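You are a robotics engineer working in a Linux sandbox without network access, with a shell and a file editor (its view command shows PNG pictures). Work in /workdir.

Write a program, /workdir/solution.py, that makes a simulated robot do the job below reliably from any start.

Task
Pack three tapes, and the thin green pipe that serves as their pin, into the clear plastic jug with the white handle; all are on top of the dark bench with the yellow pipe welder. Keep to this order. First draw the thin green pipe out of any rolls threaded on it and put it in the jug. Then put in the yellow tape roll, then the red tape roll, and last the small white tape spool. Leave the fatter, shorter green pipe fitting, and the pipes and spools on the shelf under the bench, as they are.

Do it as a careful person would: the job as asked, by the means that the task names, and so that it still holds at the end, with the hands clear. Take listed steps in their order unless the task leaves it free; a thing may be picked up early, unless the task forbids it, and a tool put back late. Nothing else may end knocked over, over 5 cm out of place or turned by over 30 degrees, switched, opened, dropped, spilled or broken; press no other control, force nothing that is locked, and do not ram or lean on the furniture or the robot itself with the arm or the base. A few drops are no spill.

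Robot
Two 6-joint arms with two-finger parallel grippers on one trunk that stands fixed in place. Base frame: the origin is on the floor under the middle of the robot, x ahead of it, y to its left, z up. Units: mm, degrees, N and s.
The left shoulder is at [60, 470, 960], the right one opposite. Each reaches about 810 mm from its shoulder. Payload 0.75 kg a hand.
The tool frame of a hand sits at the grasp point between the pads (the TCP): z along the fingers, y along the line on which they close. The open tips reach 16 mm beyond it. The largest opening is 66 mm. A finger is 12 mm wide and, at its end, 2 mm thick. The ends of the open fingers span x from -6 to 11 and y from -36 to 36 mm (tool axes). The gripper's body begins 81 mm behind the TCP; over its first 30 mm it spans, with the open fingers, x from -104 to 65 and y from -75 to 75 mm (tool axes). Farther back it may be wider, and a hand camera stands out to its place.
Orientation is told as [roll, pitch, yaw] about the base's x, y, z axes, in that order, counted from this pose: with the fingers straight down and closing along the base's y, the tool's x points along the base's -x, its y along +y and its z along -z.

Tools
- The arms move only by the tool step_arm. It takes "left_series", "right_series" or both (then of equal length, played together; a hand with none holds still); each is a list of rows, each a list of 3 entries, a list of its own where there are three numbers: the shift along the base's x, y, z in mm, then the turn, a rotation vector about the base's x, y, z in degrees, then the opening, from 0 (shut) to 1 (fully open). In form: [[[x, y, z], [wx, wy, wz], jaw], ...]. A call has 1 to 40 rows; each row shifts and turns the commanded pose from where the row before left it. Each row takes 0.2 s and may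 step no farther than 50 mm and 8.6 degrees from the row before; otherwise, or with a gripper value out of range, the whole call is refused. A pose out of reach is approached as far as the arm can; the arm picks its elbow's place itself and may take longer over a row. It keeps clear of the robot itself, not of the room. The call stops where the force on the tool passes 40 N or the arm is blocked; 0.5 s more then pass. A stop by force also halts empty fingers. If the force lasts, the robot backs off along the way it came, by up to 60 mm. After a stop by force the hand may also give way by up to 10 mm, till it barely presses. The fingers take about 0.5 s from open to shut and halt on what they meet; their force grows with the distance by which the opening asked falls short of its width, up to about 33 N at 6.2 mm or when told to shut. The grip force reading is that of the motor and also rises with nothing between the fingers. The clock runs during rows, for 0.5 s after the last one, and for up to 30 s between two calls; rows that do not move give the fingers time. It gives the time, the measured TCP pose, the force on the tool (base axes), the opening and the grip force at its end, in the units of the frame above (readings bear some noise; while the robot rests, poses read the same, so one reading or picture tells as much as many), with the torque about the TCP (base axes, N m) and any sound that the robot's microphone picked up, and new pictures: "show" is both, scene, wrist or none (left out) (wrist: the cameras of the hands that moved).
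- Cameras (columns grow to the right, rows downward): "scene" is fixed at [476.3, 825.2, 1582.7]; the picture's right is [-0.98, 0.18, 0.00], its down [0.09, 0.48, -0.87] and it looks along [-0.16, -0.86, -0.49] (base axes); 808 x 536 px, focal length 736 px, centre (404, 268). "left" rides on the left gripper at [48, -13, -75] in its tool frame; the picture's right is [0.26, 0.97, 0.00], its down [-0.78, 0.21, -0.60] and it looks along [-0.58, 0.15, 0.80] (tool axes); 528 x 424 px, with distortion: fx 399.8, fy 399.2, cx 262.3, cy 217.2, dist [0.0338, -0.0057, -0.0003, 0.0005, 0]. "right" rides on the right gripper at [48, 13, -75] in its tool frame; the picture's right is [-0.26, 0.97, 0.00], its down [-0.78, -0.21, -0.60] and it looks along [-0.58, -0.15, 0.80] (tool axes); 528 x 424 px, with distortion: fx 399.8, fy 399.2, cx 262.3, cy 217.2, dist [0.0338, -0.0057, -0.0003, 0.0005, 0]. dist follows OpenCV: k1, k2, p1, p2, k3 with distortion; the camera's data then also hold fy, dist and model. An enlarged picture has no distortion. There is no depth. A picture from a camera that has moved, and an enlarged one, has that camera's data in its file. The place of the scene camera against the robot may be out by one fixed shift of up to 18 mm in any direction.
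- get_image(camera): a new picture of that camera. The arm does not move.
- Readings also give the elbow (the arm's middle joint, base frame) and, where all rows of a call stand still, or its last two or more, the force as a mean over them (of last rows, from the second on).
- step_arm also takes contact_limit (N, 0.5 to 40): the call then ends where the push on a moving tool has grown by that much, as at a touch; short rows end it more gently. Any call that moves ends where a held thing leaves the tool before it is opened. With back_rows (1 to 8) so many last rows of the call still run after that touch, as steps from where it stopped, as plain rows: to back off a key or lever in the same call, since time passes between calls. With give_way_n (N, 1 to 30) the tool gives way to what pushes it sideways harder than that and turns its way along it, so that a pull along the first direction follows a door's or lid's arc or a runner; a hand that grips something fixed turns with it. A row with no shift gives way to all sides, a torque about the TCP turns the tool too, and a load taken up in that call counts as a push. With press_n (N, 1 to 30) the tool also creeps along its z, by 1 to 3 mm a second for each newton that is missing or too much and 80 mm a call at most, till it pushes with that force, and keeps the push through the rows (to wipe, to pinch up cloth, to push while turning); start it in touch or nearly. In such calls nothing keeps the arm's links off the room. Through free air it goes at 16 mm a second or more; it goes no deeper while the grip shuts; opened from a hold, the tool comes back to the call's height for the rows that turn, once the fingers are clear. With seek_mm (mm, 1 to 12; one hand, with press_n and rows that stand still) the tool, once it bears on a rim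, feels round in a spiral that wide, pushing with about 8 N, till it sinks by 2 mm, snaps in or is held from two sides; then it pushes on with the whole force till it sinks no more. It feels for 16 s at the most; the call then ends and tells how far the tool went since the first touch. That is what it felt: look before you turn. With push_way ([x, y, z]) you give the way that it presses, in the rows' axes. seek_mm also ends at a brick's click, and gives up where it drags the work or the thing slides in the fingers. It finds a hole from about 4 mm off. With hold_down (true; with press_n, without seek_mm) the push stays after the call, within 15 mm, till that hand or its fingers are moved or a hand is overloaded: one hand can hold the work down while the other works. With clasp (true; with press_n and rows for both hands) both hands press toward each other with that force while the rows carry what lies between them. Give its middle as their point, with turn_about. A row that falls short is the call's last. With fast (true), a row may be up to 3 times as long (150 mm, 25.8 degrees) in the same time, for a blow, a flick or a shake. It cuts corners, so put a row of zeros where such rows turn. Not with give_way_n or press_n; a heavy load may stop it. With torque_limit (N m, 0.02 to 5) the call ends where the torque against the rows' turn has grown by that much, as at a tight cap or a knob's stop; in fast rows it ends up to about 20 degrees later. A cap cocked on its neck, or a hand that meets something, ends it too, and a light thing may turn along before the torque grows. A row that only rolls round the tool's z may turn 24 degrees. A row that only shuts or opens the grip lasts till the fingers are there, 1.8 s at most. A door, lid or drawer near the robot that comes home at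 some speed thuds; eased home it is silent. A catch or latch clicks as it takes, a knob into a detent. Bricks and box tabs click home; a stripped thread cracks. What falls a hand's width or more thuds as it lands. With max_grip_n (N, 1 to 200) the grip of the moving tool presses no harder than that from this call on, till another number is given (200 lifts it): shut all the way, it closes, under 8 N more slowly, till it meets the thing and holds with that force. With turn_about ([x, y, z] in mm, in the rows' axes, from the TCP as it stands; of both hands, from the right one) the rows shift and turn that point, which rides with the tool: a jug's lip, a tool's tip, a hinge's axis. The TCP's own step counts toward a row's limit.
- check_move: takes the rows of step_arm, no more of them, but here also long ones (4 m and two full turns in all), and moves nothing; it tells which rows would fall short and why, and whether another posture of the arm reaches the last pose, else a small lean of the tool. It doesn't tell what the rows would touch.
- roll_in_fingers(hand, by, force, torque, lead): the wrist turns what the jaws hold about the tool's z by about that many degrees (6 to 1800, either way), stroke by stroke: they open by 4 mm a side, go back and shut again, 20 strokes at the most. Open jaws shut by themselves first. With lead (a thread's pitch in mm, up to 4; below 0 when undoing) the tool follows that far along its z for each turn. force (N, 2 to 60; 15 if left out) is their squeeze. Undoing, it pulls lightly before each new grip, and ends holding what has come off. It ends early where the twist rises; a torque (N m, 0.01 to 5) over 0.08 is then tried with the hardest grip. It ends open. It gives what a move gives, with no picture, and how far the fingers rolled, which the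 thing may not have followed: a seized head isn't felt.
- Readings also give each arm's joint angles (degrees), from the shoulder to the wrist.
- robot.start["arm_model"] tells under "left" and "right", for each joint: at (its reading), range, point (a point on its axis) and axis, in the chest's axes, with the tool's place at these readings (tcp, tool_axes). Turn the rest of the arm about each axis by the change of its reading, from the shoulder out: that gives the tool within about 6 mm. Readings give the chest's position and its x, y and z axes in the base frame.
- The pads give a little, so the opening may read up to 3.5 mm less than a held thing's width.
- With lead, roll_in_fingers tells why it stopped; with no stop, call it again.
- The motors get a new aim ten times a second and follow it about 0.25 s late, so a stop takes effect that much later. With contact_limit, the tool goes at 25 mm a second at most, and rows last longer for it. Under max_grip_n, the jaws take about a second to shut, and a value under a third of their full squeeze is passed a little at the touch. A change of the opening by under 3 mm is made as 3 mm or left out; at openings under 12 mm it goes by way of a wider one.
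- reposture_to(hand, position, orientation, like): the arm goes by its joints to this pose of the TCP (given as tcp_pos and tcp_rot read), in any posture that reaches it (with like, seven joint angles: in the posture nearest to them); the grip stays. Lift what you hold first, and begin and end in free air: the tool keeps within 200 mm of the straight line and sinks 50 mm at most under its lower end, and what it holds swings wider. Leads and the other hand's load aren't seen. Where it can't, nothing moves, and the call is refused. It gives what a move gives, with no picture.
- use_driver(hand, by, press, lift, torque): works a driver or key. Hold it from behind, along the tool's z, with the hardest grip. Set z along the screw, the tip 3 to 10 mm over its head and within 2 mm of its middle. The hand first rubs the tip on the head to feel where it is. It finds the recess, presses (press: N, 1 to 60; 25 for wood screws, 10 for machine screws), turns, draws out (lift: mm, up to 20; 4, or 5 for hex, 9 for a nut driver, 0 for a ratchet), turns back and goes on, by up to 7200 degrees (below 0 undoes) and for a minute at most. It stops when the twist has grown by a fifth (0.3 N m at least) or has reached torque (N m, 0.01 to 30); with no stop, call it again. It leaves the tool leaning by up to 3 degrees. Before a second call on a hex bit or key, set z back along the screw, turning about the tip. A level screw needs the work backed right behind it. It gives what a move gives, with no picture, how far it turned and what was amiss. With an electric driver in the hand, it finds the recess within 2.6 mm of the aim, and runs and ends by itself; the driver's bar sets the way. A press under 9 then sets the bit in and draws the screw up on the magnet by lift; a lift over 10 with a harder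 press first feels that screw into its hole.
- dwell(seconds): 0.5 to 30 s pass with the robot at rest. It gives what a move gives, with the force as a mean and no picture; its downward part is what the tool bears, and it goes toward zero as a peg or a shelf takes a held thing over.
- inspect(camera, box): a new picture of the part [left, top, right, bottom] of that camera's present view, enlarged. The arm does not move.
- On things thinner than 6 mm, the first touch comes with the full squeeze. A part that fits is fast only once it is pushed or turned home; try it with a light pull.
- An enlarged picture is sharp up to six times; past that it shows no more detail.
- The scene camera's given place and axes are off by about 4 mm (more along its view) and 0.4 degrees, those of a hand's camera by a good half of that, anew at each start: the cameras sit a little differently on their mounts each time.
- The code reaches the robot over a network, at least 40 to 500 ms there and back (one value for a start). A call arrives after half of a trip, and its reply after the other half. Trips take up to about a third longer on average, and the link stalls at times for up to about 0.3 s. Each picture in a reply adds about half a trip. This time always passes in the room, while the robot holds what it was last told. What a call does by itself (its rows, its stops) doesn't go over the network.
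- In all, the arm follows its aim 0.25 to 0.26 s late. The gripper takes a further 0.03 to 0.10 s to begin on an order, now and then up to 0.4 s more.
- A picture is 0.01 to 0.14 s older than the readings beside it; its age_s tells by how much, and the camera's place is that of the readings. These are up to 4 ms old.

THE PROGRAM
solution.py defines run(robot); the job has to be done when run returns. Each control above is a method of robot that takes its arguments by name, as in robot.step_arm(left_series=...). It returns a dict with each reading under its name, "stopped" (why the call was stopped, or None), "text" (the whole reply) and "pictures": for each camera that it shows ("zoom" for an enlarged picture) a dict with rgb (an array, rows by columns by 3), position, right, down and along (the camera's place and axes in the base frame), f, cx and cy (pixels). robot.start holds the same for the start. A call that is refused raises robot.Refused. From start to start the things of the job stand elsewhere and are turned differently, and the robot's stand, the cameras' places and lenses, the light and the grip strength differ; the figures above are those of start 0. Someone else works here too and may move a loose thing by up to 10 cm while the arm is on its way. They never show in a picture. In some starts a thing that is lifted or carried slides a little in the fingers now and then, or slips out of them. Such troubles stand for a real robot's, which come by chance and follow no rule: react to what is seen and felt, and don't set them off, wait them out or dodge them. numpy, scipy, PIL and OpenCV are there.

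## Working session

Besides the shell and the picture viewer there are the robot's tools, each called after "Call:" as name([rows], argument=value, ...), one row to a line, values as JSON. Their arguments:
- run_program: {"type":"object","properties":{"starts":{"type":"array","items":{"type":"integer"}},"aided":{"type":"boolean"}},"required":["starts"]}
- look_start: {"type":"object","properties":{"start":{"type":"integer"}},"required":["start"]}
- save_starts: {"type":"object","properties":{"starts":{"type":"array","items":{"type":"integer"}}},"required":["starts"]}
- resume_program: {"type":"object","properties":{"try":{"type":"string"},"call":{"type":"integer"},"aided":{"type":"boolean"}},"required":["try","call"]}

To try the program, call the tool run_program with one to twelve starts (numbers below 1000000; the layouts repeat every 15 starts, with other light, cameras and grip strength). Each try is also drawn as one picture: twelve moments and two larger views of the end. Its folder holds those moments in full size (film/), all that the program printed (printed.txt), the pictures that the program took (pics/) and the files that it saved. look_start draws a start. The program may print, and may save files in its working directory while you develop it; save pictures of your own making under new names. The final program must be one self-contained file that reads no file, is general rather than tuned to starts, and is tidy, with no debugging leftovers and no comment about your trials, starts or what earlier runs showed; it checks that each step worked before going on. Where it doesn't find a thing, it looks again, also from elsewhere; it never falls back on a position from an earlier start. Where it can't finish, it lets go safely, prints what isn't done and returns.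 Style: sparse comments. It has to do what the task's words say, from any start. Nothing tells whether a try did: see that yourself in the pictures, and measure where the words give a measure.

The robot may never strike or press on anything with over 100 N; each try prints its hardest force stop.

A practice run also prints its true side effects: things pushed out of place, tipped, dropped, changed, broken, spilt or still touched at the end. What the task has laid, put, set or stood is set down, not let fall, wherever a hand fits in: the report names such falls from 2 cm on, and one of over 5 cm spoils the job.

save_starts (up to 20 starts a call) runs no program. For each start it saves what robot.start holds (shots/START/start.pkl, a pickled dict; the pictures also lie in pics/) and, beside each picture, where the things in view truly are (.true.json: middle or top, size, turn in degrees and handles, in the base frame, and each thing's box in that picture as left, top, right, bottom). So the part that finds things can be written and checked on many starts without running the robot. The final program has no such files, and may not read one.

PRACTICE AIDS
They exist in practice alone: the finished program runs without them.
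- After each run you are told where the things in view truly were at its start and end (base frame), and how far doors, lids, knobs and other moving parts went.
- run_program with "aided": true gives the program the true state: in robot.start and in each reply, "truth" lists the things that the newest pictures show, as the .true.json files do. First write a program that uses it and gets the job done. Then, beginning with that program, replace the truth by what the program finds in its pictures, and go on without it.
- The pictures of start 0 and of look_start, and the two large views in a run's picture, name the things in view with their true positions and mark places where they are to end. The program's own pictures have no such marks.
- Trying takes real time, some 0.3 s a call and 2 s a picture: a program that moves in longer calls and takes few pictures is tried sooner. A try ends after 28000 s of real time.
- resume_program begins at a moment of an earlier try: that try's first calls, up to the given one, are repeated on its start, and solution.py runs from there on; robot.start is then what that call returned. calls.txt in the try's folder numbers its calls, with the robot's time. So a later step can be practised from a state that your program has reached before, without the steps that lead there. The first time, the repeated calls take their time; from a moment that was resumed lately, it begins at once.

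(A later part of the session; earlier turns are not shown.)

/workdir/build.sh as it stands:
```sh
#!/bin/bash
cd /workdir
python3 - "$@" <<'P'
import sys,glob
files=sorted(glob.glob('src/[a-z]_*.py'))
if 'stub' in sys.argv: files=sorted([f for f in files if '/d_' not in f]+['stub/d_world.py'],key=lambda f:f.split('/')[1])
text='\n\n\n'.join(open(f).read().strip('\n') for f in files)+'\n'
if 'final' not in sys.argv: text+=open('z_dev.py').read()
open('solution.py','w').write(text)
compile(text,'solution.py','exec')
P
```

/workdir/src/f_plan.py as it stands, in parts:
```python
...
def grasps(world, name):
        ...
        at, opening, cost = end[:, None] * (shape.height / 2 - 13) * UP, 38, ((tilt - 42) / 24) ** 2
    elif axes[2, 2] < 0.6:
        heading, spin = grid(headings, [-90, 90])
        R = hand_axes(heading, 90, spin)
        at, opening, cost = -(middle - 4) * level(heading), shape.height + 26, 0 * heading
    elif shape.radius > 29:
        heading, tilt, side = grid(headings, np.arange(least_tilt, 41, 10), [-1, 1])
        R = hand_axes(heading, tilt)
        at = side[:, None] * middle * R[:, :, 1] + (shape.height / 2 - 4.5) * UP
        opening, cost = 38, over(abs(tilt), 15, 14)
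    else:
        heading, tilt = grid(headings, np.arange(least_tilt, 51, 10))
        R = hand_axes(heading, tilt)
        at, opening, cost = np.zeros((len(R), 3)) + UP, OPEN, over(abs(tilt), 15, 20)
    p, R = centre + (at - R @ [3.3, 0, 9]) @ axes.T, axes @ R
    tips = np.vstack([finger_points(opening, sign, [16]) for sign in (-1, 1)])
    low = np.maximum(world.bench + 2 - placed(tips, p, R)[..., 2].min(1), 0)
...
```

```bash
cd /workdir && sed -i 's/(shape.height \/ 2 - 4.5) \* UP/(shape.height \/ 2 - 5.5) * UP/' src/f_plan.py && sed -n 20,50p src/f_plan.py && ./build.sh && wc -l solution.py && cat sm.py | head -60
```

```text
def grasps(world, name):
    """The pipe is taken near an end, a roll by its wall, the spool across, and a tape on edge by its faces."""
    shape, (centre, axes) = SHAPES[name], world.pose[name]
    axes = upward(axes)
    middle, headings = (shape.radius + shape.hole) / 2, np.arange(0, 360, 15)
    least_tilt = 0 if axes[2, 2] > 0.97 else -40
    if name == "pipe":
        lying = axes[2, 2] < 0.8
        heading, tilt, end, spin = grid(headings, [25, 35, 45, 60, 75, 90] if lying else [15, 25, 35, 45, 55, 65],
                                        [-1, 1] if lying else [1], [0, 180] if lying else [0])
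        R = hand_axes(heading, np.where(end > 0, tilt, 180 - tilt), spin)
        at, opening, cost = end[:, None] * (shape.height / 2 - 13) * UP, 38, ((tilt - 42) / 24) ** 2
    elif axes[2, 2] < 0.6:
        heading, spin = grid(headings, [-90, 90])
        R = hand_axes(heading, 90, spin)
        at, opening, cost = -(middle - 4) * level(heading), shape.height + 26, 0 * heading
    elif shape.radius > 29:
        heading, tilt, side = grid(headings, np.arange(least_tilt, 41, 10), [-1, 1])
        R = hand_axes(heading, tilt)
        at = side[:, None] * middle * R[:, :, 1] + (shape.height / 2 - 5.5) * UP
        opening, cost = 38, over(abs(tilt), 15, 14)
    else:
        heading, tilt = grid(headings, np.arange(least_tilt, 51, 10))
        R = hand_axes(heading, tilt)
        at, opening, cost = np.zeros((len(R), 3)) + UP, OPEN, over(abs(tilt), 15, 20)
    p, R = centre + (at - R @ [3.3, 0, 9]) @ axes.T, axes @ R
    tips = np.vstack([finger_points(opening, sign, [16]) for sign in (-1, 1)])
    low = np.maximum(world.bench + 2 - placed(tips, p, R)[..., 2].min(1), 0)
    for roll in set(ORDER[1:]) - world.lost if name == "pipe" else ():
        cost = cost + over(world.distance_to(roll)(p + R @ [3.3, 0, 9]), 22, -3)
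1739 solution.py
# one summary per run: setbacks, moved things, pull, end state, jug match
import sys,glob,re,pickle,numpy as np
for f in sorted(glob.glob(f'runs/{sys.argv[1]}*/log.txt')):
    L=open(f).read().split('\n'); n=0; out=[]; last=''; pulls=0; inpull=False
    for l in L:
        m=re.match(r'\s+(\d+) ',l)
        if m: n=int(m[1])
        if l.startswith('SETBACK') and not last.startswith('SETBACK'): out.append(f'\n    [{n}] '+l[11:130])
        if l.startswith('FAULT '): out.append(f'\n  !![{n}] '+l)
        if l.startswith('Traceback'): out.append('\n    CRASH '+' '.join(L[-5:-2])[-300:])
        if l.startswith(('find','move_stack')): out.append(f"{l[:l.index('[')-1] if '[' in l else l}@{n}")
        if l.startswith('pull'): inpull=True; pulls=0
        if inpull and l.startswith('bear') and '-0. -0.' not in l: pulls+=1
        if inpull and l.startswith(('settle','SETBACK')): inpull=False; out.append(f'pull{pulls}')
        if l.startswith(' => packer'): out.append(l.split()[-1][0].upper())
        if l.startswith('confirm'): conf=l.split()[-1][0]; ok=False
        if l.startswith('     saw') and 'conf' in dir() and re.search(rf' {conf}\d',l.split('lost')[0]): ok=True
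        if l.startswith(' => confirm'): out.append(conf+('+' if ok else '?')+('' if 'True' in l else 'OUT'))
        last=l
    print(f.split('/')[1][4:],' '.join(out),L[-2])
```

Call:
run_program(starts=[510,511,512,513,514,515,516,517,518,519,520,521], aided=false)

```text
start 510: the program ran to its end; ended at 216 s after 168 calls; force stops 0; side effects: none; picture: runs/031_start510/film.png
truly, at the start (base frame, mm): short water pipe middle [439.0, -190.0, 915.0], turned -90.0 degrees; plastic jug middle [447.0, 54.0, 935.0], turned -93.0 degrees; insulating tape middle [440.0, -190.0, 904.0], turned 90.0 degrees; insulating tape middle [440.0, -190.0, 885.0], turned 90.0 degrees; thread tape middle [438.0, -190.0, 868.0], turned 90.0 degrees; pipe socket fitting middle [488.0, -350.0, 908.0], turned -90.0 degrees
truly, at the end (base frame, mm): short water pipe middle [440.0, 61.0, 914.0], turned -115.0 degrees; plastic jug middle [447.0, 55.0, 935.0], turned -93.0 degrees; insulating tape middle [461.0, 74.0, 873.0], turned 42.0 degrees; insulating tape middle [451.0, 100.0, 913.0], turned 155.0 degrees; thread tape middle [480.0, 64.0, 909.0], turned 65.0 degrees; pipe welder switch middle [550.0, 25.0, 903.0], turned to -0.0 degrees (shut 0.0, open 50.0); pipe welder middle [608.0, -100.0, 906.0], turned -90.0 degrees; pipe socket fitting middle [488.0, -350.0, 908.0], turned -90.0 degrees
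truly, parts that move: pipe welder switch turns from 0 (shut) to 50 (open) degrees: -0 at the start, -0 to -0 on the way, -0 at the end; hose seals drawer slides from 0 (shut) to 179 (open) mm: 0 at the start, 0 to 0 on the way, 0 at the end

start 511: the program ran to its end; ended at 236 s after 158 calls; force stops 0; side effects: none; picture: runs/031_start511/film.png
truly, at the start (base frame, mm): short water pipe middle [388.0, -140.0, 915.0], turned -90.0 degrees; plastic jug middle [382.0, 140.0, 935.0], turned 48.0 degrees; insulating tape middle [390.0, -140.0, 904.0], turned 90.0 degrees; insulating tape middle [390.0, -140.0, 885.0], turned 90.0 degrees; thread tape middle [388.0, -140.0, 868.0], turned 90.0 degrees; pipe socket fitting middle [438.0, -300.0, 908.0], turned -90.0 degrees; plumbing rag middle [362.0, -499.0, 869.0], its own corners [[361.0, -448.0, 861.0], [358.0, -454.0, 862.0], [337.0, -464.0, 861.0], [325.0, -457.0, 861.0]], 28% lying open
truly, at the end (base frame, mm): short water pipe middle [368.0, 116.0, 905.0], turned -115.0 degrees; plastic jug middle [382.0, 141.0, 935.0], turned 48.0 degrees; insulating tape middle [351.0, 121.0, 873.0], turned 109.0 degrees; insulating tape middle [377.0, 147.0, 894.0], turned 148.0 degrees; thread tape middle [379.0, 152.0, 917.0], turned 77.0 degrees; pipe welder switch middle [500.0, 75.0, 903.0], turned to -0.0 degrees (shut 0.0, open 50.0); pipe welder middle [558.0, -50.0, 906.0], turned -90.0 degrees; pipe socket fitting middle [438.0, -300.0, 908.0], turned -90.0 degrees
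truly, parts that move: pipe welder switch turns from 0 (shut) to 50 (open) degrees: -0 at the start, -0 to -0 on the way, -0 at the end; test pump lever turns from 0 (shut) to 26 (open) degrees: -0 at the start, -0 to -0 on the way, -0 at the end; tile wedges drawer slides from 0 (shut) to 179 (open) mm: 0 at the start, 0 to 0 on the way, 0 at the end; hose seals drawer slides from 0 (shut) to 179 (open) mm: 0 at the start, 0 to 0 on the way, 0 at the end

start 512: the program ran to its end; ended at 201 s after 161 calls; force stops 0; side effects: none; picture: runs/031_start512/film.png
truly, at the start (base frame, mm): short water pipe middle [438.0, -140.0, 915.0], turned -90.0 degrees; plastic jug middle [437.0, 53.0, 935.0], turned 156.0 degrees; insulating tape middle [440.0, -140.0, 904.0], turned 90.0 degrees; insulating tape middle [440.0, -140.0, 885.0], turned 90.0 degrees; thread tape middle [438.0, -140.0, 868.0], turned 90.0 degrees; pipe socket fitting middle [488.0, -300.0, 908.0], turned -90.0 degrees
truly, at the end (base frame, mm): short water pipe middle [452.0, 39.0, 906.0], turned 46.0 degrees; plastic jug middle [438.0, 54.0, 935.0], turned 156.0 degrees; insulating tape middle [445.0, 59.0, 873.0], turned -28.0 degrees; insulating tape middle [478.0, 54.0, 901.0], turned 115.0 degrees; thread tape middle [482.0, 56.0, 923.0], turned 94.0 degrees; pipe welder switch middle [550.0, 75.0, 903.0], turned to -0.0 degrees (shut 0.0, open 50.0); pipe socket fitting middle [488.0, -300.0, 908.0], turned -90.0 degrees; pipe welder middle [608.0, -50.0, 906.0], turned -90.0 degrees
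truly, parts that move: pipe welder switch turns from 0 (shut) to 50 (open) degrees: -0 at the start, -0 to -0 on the way, -0 at the end; hose seals drawer slides from 0 (shut) to 179 (open) mm: 0 at the start, 0 to 0 on the way, 0 at the end

start 513: the program ran to its end; ended at 189 s after 154 calls; force stops 0; side effects: none; picture: runs/031_start513/film.png
truly, at the start (base frame, mm): short water pipe middle [438.0, -140.0, 915.0], turned -90.0 degrees; plastic jug middle [407.0, 80.0, 935.0], turned 82.0 degrees; insulating tape middle [440.0, -140.0, 904.0], turned 90.0 degrees; insulating tape middle [440.0, -140.0, 885.0], turned 90.0 degrees; thread tape middle [438.0, -140.0, 868.0], turned 90.0 degrees; pipe socket fitting middle [488.0, -300.0, 908.0], turned -90.0 degrees
truly, at the end (base frame, mm): short water pipe middle [402.0, 52.0, 906.0], turned -137.0 degrees; plastic jug middle [407.0, 81.0, 935.0], turned 82.0 degrees; insulating tape middle [422.0, 59.0, 873.0], turned 147.0 degrees; insulating tape middle [395.0, 79.0, 913.0], turned 166.0 degrees; thread tape middle [433.0, 79.0, 909.0], turned 125.0 degrees; pipe socket fitting middle [488.0, -300.0, 908.0], turned -90.0 degrees; pipe welder switch middle [550.0, 75.0, 903.0], turned to -0.0 degrees (shut 0.0, open 50.0); pipe welder middle [608.0, -50.0, 906.0], turned -90.0 degrees
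truly, parts that move: pipe welder switch turns from 0 (shut) to 50 (open) degrees: -0 at the start, -0 to -0 on the way, -0 at the end; hose seals drawer slides from 0 (shut) to 179 (open) mm: 0 at the start, 0 to 0 on the way, 0 at the end

start 514: the program ran to its end; ended at 247 s after 195 calls; force stops 0; side effects: none; picture: runs/031_start514/film.png
truly, at the start (base frame, mm): short water pipe middle [439.0, -190.0, 915.0], turned -90.0 degrees; plastic jug middle [437.0, -55.0, 935.0], turned 94.0 degrees; insulating tape middle [440.0, -190.0, 904.0], turned 90.0 degrees; insulating tape middle [440.0, -190.0, 885.0], turned 90.0 degrees; thread tape middle [438.0, -190.0, 868.0], turned 90.0 degrees; pipe socket fitting middle [488.0, -350.0, 908.0], turned -90.0 degrees; plumbing rag middle [412.0, -548.0, 869.0], its own corners [[411.0, -498.0, 861.0], [408.0, -504.0, 862.0], [387.0, -514.0, 861.0], [376.0, -507.0, 861.0]], 28% lying open
truly, at the end (base frame, mm): short water pipe middle [439.0, -77.0, 903.0], turned -123.0 degrees; plastic jug middle [438.0, -55.0, 935.0], turned 95.0 degrees; insulating tape middle [413.0, -64.0, 894.0], turned 71.0 degrees; insulating tape middle [456.0, -64.0, 912.0], turned -20.0 degrees; thread tape middle [465.0, -71.0, 931.0], turned 75.0 degrees; pipe socket fitting middle [488.0, -350.0, 908.0], turned -90.0 degrees; pipe welder switch middle [550.0, 25.0, 903.0], turned to -0.0 degrees (shut 0.0, open 50.0); pipe welder middle [608.0, -100.0, 906.0], turned -90.0 degrees; plumbing rag middle [412.0, -548.0, 869.0], its own corners [[411.0, -498.0, 861.0], [408.0, -504.0, 862.0], [387.0, -514.0, 861.0], [376.0, -507.0, 861.0]], 28% lying open
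truly, parts that move: pipe welder switch turns from 0 (shut) to 50 (open) degrees: -0 at the start, -0 to -0 on the way, -0 at the end; tile wedges drawer slides from 0 (shut) to 179 (open) mm: 0 at the start, 0 to 0 on the way, 0 at the end; hose seals drawer slides from 0 (shut) to 179 (open) mm: 0 at the start, 0 to 0 on the way, 0 at the end; hot clips drawer slides from 0 (shut) to 179 (open) mm: 0 at the start, 0 to 0 on the way, 0 at the end

start 515: the program ran to its end; ended at 229 s after 177 calls; force stops 0; side effects: none; picture: runs/031_start515/film.png
truly, at the start (base frame, mm): short water pipe middle [489.0, -140.0, 915.0], turned -90.0 degrees; plastic jug middle [461.0, 33.0, 935.0], turned 8.0 degrees; insulating tape middle [490.0, -140.0, 904.0], turned 90.0 degrees; insulating tape middle [490.0, -140.0, 885.0], turned 90.0 degrees; thread tape middle [488.0, -140.0, 868.0], turned 90.0 degrees; pipe socket fitting middle [538.0, -300.0, 908.0], turned -90.0 degrees
truly, at the end (base frame, mm): short water pipe middle [438.0, 28.0, 904.0], turned -114.0 degrees; plastic jug middle [463.0, 33.0, 935.0], turned 7.0 degrees; insulating tape middle [460.0, 45.0, 894.0], turned 111.0 degrees; insulating tape middle [420.0, 15.0, 895.0], turned 128.0 degrees; thread tape middle [462.0, 5.0, 917.0], turned 81.0 degrees; pipe socket fitting middle [538.0, -300.0, 908.0], turned -90.0 degrees; pipe welder switch middle [600.0, 75.0, 903.0], turned to -0.0 degrees (shut 0.0, open 50.0); pipe welder middle [658.0, -50.0, 906.0], turned -90.0 degrees
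truly, parts that move: pipe welder switch turns from 0 (shut) to 50 (open) degrees: -0 at the start, -0 to -0 on the way, -0 at the end; hose seals drawer slides from 0 (shut) to 179 (open) mm: 0 at the start, 0 to 0 on the way, 0 at the end

start 516: the program ran to its end; ended at 230 s after 175 calls; force stops 0; side effects: none; picture: runs/031_start516/film.png
truly, at the start (base frame, mm): short water pipe middle [339.0, -140.0, 915.0], turned -90.0 degrees; plastic jug middle [335.0, 30.0, 935.0], turned 144.0 degrees; insulating tape middle [340.0, -140.0, 904.0], turned 90.0 degrees; insulating tape middle [340.0, -140.0, 885.0], turned 90.0 degrees; thread tape middle [338.0, -140.0, 868.0], turned 90.0 degrees; pipe socket fitting middle [388.0, -300.0, 908.0], turned -90.0 degrees; tile wedges drawer middle [633.0, -300.0, 1400.0], slid to 0.0 (shut 0.0, open 179.0); plumbing rag middle [312.0, -498.0, 869.0], its own corners [[311.0, -448.0, 861.0], [308.0, -454.0, 862.0], [287.0, -464.0, 861.0], [276.0, -457.0, 861.0]], 28% lying open; cold clips drawer middle [633.0, -300.0, 1485.0], slid to 0.0 (shut 0.0, open 179.0); hose seals drawer middle [633.0, -100.0, 1400.0], slid to 0.0 (shut 0.0, open 179.0); spare elbows drawer middle [633.0, -500.0, 1400.0], slid to 0.0 (shut 0.0, open 179.0)
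truly, at the end (base frame, mm): short water pipe middle [348.0, 14.0, 904.0], turned -108.0 degrees; plastic jug middle [336.0, 28.0, 935.0], turned 144.0 degrees; insulating tape middle [377.0, 26.0, 894.0], turned 116.0 degrees; insulating tape middle [332.0, -3.0, 894.0], turned 133.0 degrees; thread tape middle [364.0, -4.0, 927.0], turned 92.0 degrees; pipe socket fitting middle [388.0, -300.0, 908.0], turned -90.0 degrees; pipe welder switch middle [450.0, 75.0, 903.0], turned to -0.0 degrees (shut 0.0, open 50.0); pipe welder middle [508.0, -50.0, 906.0], turned -90.0 degrees; hose seals drawer middle [633.0, -100.0, 1400.0], slid to 0.0 (shut 0.0, open 179.0); tile wedges drawer middle [633.0, -300.0, 1400.0], slid to 0.0 (shut 0.0, open 179.0); plumbing rag middle [312.0, -498.0, 869.0], its own corners [[311.0, -448.0, 861.0], [308.0, -454.0, 862.0], [287.0, -464.0, 861.0], [276.0, -457.0, 861.0]], 28% lying open
truly, parts that move: tile wedges drawer slides from 0 (shut) to 179 (open) mm: 0 at the start, 0 to 0 on the way, 0 at the end; cold clips drawer slides from 0 (shut) to 179 (open) mm: 0 at the start, 0 to 0 on the way, 0 at the end; hose seals drawer slides from 0 (shut) to 179 (open) mm: 0 at the start, 0 to 0 on the way, 0 at the end; spare elbows drawer slides from 0 (shut) to 179 (open) mm: 0 at the start, 0 to 0 on the way, 0 at the end; pipe welder switch turns from 0 (shut) to 50 (open) degrees: -0 at the start, -0 to -0 on the way, -0 at the end

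start 517: the program ran to its end; ended at 258 s after 161 calls; force stops 0; side effects: none; picture: runs/031_start517/film.png
truly, at the start (base frame, mm): short water pipe middle [488.0, -140.0, 915.0], turned -90.0 degrees; plastic jug middle [483.0, 160.0, 935.0], turned 66.0 degrees; insulating tape middle [490.0, -140.0, 904.0], turned 90.0 degrees; insulating tape middle [490.0, -140.0, 885.0], turned 90.0 degrees; thread tape middle [488.0, -140.0, 868.0], turned 90.0 degrees; pipe socket fitting middle [538.0, -300.0, 908.0], turned -90.0 degrees
truly, at the end (base frame, mm): short water pipe middle [513.0, 131.0, 919.0], turned -82.0 degrees; plastic jug middle [484.0, 160.0, 935.0], turned 66.0 degrees; insulating tape middle [469.0, 158.0, 873.0], turned 123.0 degrees; insulating tape middle [472.0, 125.0, 890.0], turned 69.0 degrees; thread tape middle [468.0, 172.0, 907.0], turned -155.0 degrees; pipe welder switch middle [600.0, 75.0, 903.0], turned to -0.0 degrees (shut 0.0, open 50.0); pipe socket fitting middle [538.0, -300.0, 908.0], turned -90.0 degrees; pipe welder middle [658.0, -50.0, 906.0], turned -90.0 degrees
truly, parts that move: pipe welder switch turns from 0 (shut) to 50 (open) degrees: -0 at the start, -0 to -0 on the way, -0 at the end; hose seals drawer slides from 0 (shut) to 179 (open) mm: 0 at the start, 0 to 0 on the way, 0 at the end

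start 518: the program ran to its end; ended at 209 s after 176 calls; force stops 0; side effects: none; picture: runs/031_start518/film.png
truly, at the start (base frame, mm): short water pipe middle [388.0, -140.0, 915.0], turned -90.0 degrees; plastic jug middle [370.0, 59.0, 935.0], turned 95.0 degrees; insulating tape middle [390.0, -140.0, 904.0], turned 90.0 degrees; insulating tape middle [390.0, -140.0, 885.0], turned 90.0 degrees; thread tape middle [388.0, -140.0, 868.0], turned 90.0 degrees; pipe socket fitting middle [438.0, -300.0, 908.0], turned -90.0 degrees; plumbing rag middle [362.0, -499.0, 869.0], its own corners [[361.0, -448.0, 861.0], [358.0, -454.0, 862.0], [337.0, -464.0, 861.0], [325.0, -457.0, 861.0]], 28% lying open
truly, at the end (base frame, mm): short water pipe middle [373.0, 40.0, 903.0], turned -111.0 degrees; plastic jug middle [372.0, 58.0, 935.0], turned 96.0 degrees; insulating tape middle [387.0, 22.0, 911.0], turned 119.0 degrees; insulating tape middle [386.0, 20.0, 934.0], turned 88.0 degrees; thread tape middle [392.0, 63.0, 890.0], turned 165.0 degrees; pipe socket fitting middle [438.0, -300.0, 908.0], turned -90.0 degrees; pipe welder switch middle [500.0, 75.0, 903.0], turned to -0.0 degrees (shut 0.0, open 50.0); pipe welder middle [558.0, -50.0, 906.0], turned -90.0 degrees
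truly, parts that move: pipe welder switch turns from 0 (shut) to 50 (open) degrees: -0 at the start, -0 to -0 on the way, -0 at the end

start 519: the program ran to its end; ended at 212 s after 165 calls; force stops 1, the hardest at 40 N; side effects: none; picture: runs/031_start519/film.png
truly, at the start (base frame, mm): short water pipe middle [388.0, -140.0, 915.0], turned -90.0 degrees; plastic jug middle [377.0, 113.0, 935.0], turned 56.0 degrees; insulating tape middle [390.0, -140.0, 904.0], turned 90.0 degrees; insulating tape middle [390.0, -140.0, 885.0], turned 90.0 degrees; thread tape middle [388.0, -140.0, 868.0], turned 90.0 degrees; pipe socket fitting middle [438.0, -300.0, 908.0], turned -90.0 degrees; pipe welder middle [558.0, -50.0, 906.0], turned -90.0 degrees; plumbing rag middle [362.0, -499.0, 869.0], its own corners [[361.0, -448.0, 861.0], [358.0, -454.0, 862.0], [337.0, -464.0, 861.0], [325.0, -457.0, 861.0]], 28% lying open
truly, at the end (base frame, mm): short water pipe middle [363.0, 90.0, 904.0], turned -113.0 degrees; plastic jug middle [380.0, 113.0, 935.0], turned 57.0 degrees; insulating tape middle [393.0, 116.0, 895.0], turned 133.0 degrees; insulating tape middle [390.0, 106.0, 932.0], turned 120.0 degrees; thread tape middle [383.0, 78.0, 932.0], turned 78.0 degrees; pipe welder switch middle [500.0, 75.0, 903.0], turned to -0.0 degrees (shut 0.0, open 50.0); pipe socket fitting middle [438.0, -300.0, 908.0], turned -90.0 degrees; pipe welder middle [558.0, -50.0, 906.0], turned -90.0 degrees
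truly, parts that move: pipe welder switch turns from 0 (shut) to 50 (open) degrees: -0 at the start, -0 to -0 on the way, -0 at the end; hose seals drawer slides from 0 (shut) to 179 (open) mm: 0 at the start, 0 to 0 on the way, 0 at the end

start 520: the program ran to its end; ended at 291 s after 194 calls; force stops 0; side effects: none; picture: runs/031_start520/film.png
truly, at the start (base frame, mm): short water pipe middle [338.0, -140.0, 915.0], turned -90.0 degrees; plastic jug middle [319.0, 196.0, 935.0], turned 94.0 degrees; insulating tape middle [340.0, -140.0, 904.0], turned 90.0 degrees; insulating tape middle [340.0, -140.0, 885.0], turned 90.0 degrees; thread tape middle [338.0, -140.0, 868.0], turned 90.0 degrees; pipe socket fitting middle [388.0, -300.0, 908.0], turned -90.0 degrees; tile wedges drawer middle [633.0, -300.0, 1400.0], slid to 0.0 (shut 0.0, open 179.0); plumbing rag middle [312.0, -499.0, 869.0], its own corners [[311.0, -448.0, 861.0], [308.0, -454.0, 862.0], [287.0, -464.0, 861.0], [275.0, -457.0, 861.0]], 28% lying open; hose seals drawer middle [633.0, -100.0, 1400.0], slid to 0.0 (shut 0.0, open 179.0); pipe welder middle [508.0, -50.0, 906.0], turned -90.0 degrees
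truly, at the end (base frame, mm): short water pipe middle [316.0, 177.0, 905.0], turned -67.0 degrees; plastic jug middle [320.0, 198.0, 935.0], turned 95.0 degrees; insulating tape middle [345.0, 174.0, 895.0], turned 120.0 degrees; insulating tape middle [322.0, 197.0, 919.0], turned 66.0 degrees; thread tape middle [294.0, 164.0, 890.0], turned 110.0 degrees; pipe welder switch middle [450.0, 75.0, 903.0], turned to -0.0 degrees (shut 0.0, open 50.0); pipe welder middle [508.0, -50.0, 906.0], turned -90.0 degrees; pipe socket fitting middle [388.0, -300.0, 908.0], turned -90.0 degrees
truly, parts that move: tile wedges drawer slides from 0 (shut) to 179 (open) mm: 0 at the start, 0 to 0 on the way, 0 at the end; hose seals drawer slides from 0 (shut) to 179 (open) mm: 0 at the start, 0 to 0 on the way, 0 at the end; pipe welder switch turns from 0 (shut) to 50 (open) degrees: -0 at the start, -0 to -0 on the way, -0 at the end

start 521: the program ran to its end; ended at 248 s after 169 calls; force stops 0; side effects: none; picture: runs/031_start521/film.png
truly, at the start (base frame, mm): short water pipe middle [388.0, -190.0, 915.0], turned -90.0 degrees; plastic jug middle [405.0, 96.0, 935.0], turned -77.0 degrees; insulating tape middle [390.0, -190.0, 904.0], turned 90.0 degrees; insulating tape middle [390.0, -190.0, 885.0], turned 90.0 degrees; thread tape middle [388.0, -190.0, 868.0], turned 90.0 degrees; pipe socket fitting middle [438.0, -350.0, 908.0], turned -90.0 degrees; pipe welder middle [558.0, -100.0, 906.0], turned -90.0 degrees; pipe welder switch middle [500.0, 25.0, 903.0], turned to -0.0 degrees (shut 0.0, open 50.0); hose seals drawer middle [683.0, -150.0, 1400.0], slid to 0.0 (shut 0.0, open 179.0)
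truly, at the end (base frame, mm): short water pipe middle [393.0, 93.0, 913.0], turned 43.0 degrees; plastic jug middle [404.0, 99.0, 935.0], turned -77.0 degrees; insulating tape middle [402.0, 135.0, 873.0], turned 149.0 degrees; insulating tape middle [414.0, 129.0, 906.0], turned -76.0 degrees; thread tape middle [414.0, 136.0, 922.0], turned 90.0 degrees; pipe welder switch middle [500.0, 25.0, 903.0], turned to -0.0 degrees (shut 0.0, open 50.0); pipe welder middle [558.0, -100.0, 906.0], turned -90.0 degrees
truly, parts that move: pipe welder switch turns from 0 (shut) to 50 (open) degrees: -0 at the start, -0 to -0 on the way, -0 at the end; hose seals drawer slides from 0 (shut) to 179 (open) mm: 0 at the start, 0 to 0 on the way, 0 at the end; tile wedges drawer slides from 0 (shut) to 179 (open) mm: 0 at the start, 0 to 0 on the way, 0 at the end
```

```bash
cd /workdir && python3 sm.py 031; cat runs/031_*/printed.txt | head; ls runs/031_start518 runs/031_start518/film
```

```text
start510 find yellow@0 find jug@3 pull6 p+ R y+ R r+ R w+ cpu 29 calls 168
start511 find yellow@0 find jug@3 pull0 p+ R y+ R r+ R w+ cpu 28 calls 158
start512 find yellow@0 find jug@3 pull9 p+ R y+ R r+ R w? cpu 29 calls 161
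start513 find yellow@0 find jug@3 pull0 p+ R y+ R r+ R w? cpu 27 calls 154
start514 find yellow@0 find jug@3 move_stack@8 pull5 p+ L y+ L r+ L w+ cpu 38 calls 195
start515 find yellow@0 find jug@3 move_stack@8 pull6 p+ R y+ R r+ R w+ cpu 33 calls 177
start516 find yellow@0 find jug@3 
    [16] check the jug one has been moved find jug@18 find yellow@23 find pipe@25 pull7 p+ R y+ R r+ R w+ cpu 36 calls 175
start517 find yellow@0 find jug@3 pull0 p+ R y+ R r+ R w+ cpu 28 calls 161
start518 find yellow@0 find jug@3 pull8 p+ R y+ R r+ R 
    [132] check the white one has been moved find jug@134 find white@135 R w? cpu 32 calls 176
start519 find yellow@0 find jug@3 pull10 p+ R y+ R r+ R w+ cpu 29 calls 165
start520 find yellow@0 find jug@3 
    [11] check the jug one has been moved find jug@11 find yellow@15 find pipe@18 
    [23] check the jug one has been moved find jug@23 find yellow@27 find pipe@29 pull5 p+ R y+ L r+ L w? cpu 53 calls 194
start521 find yellow@0 find jug@3 pull0 p+ R y+ R r+ R w+ cpu 26 calls 169
runs/031_start518:
calls.pkl
calls.txt
film
film.png
log.txt
looks.pkl
pics
printed.txt
solution.py

runs/031_start518/film:
00_0s.png
01_13s.png
02_29s.png
03_40s.png
04_57s.png
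05_77s.png
06_97s.png
07_116s.png
08_137s.png
09_154s.png
10_182s.png
11_209s.png
```

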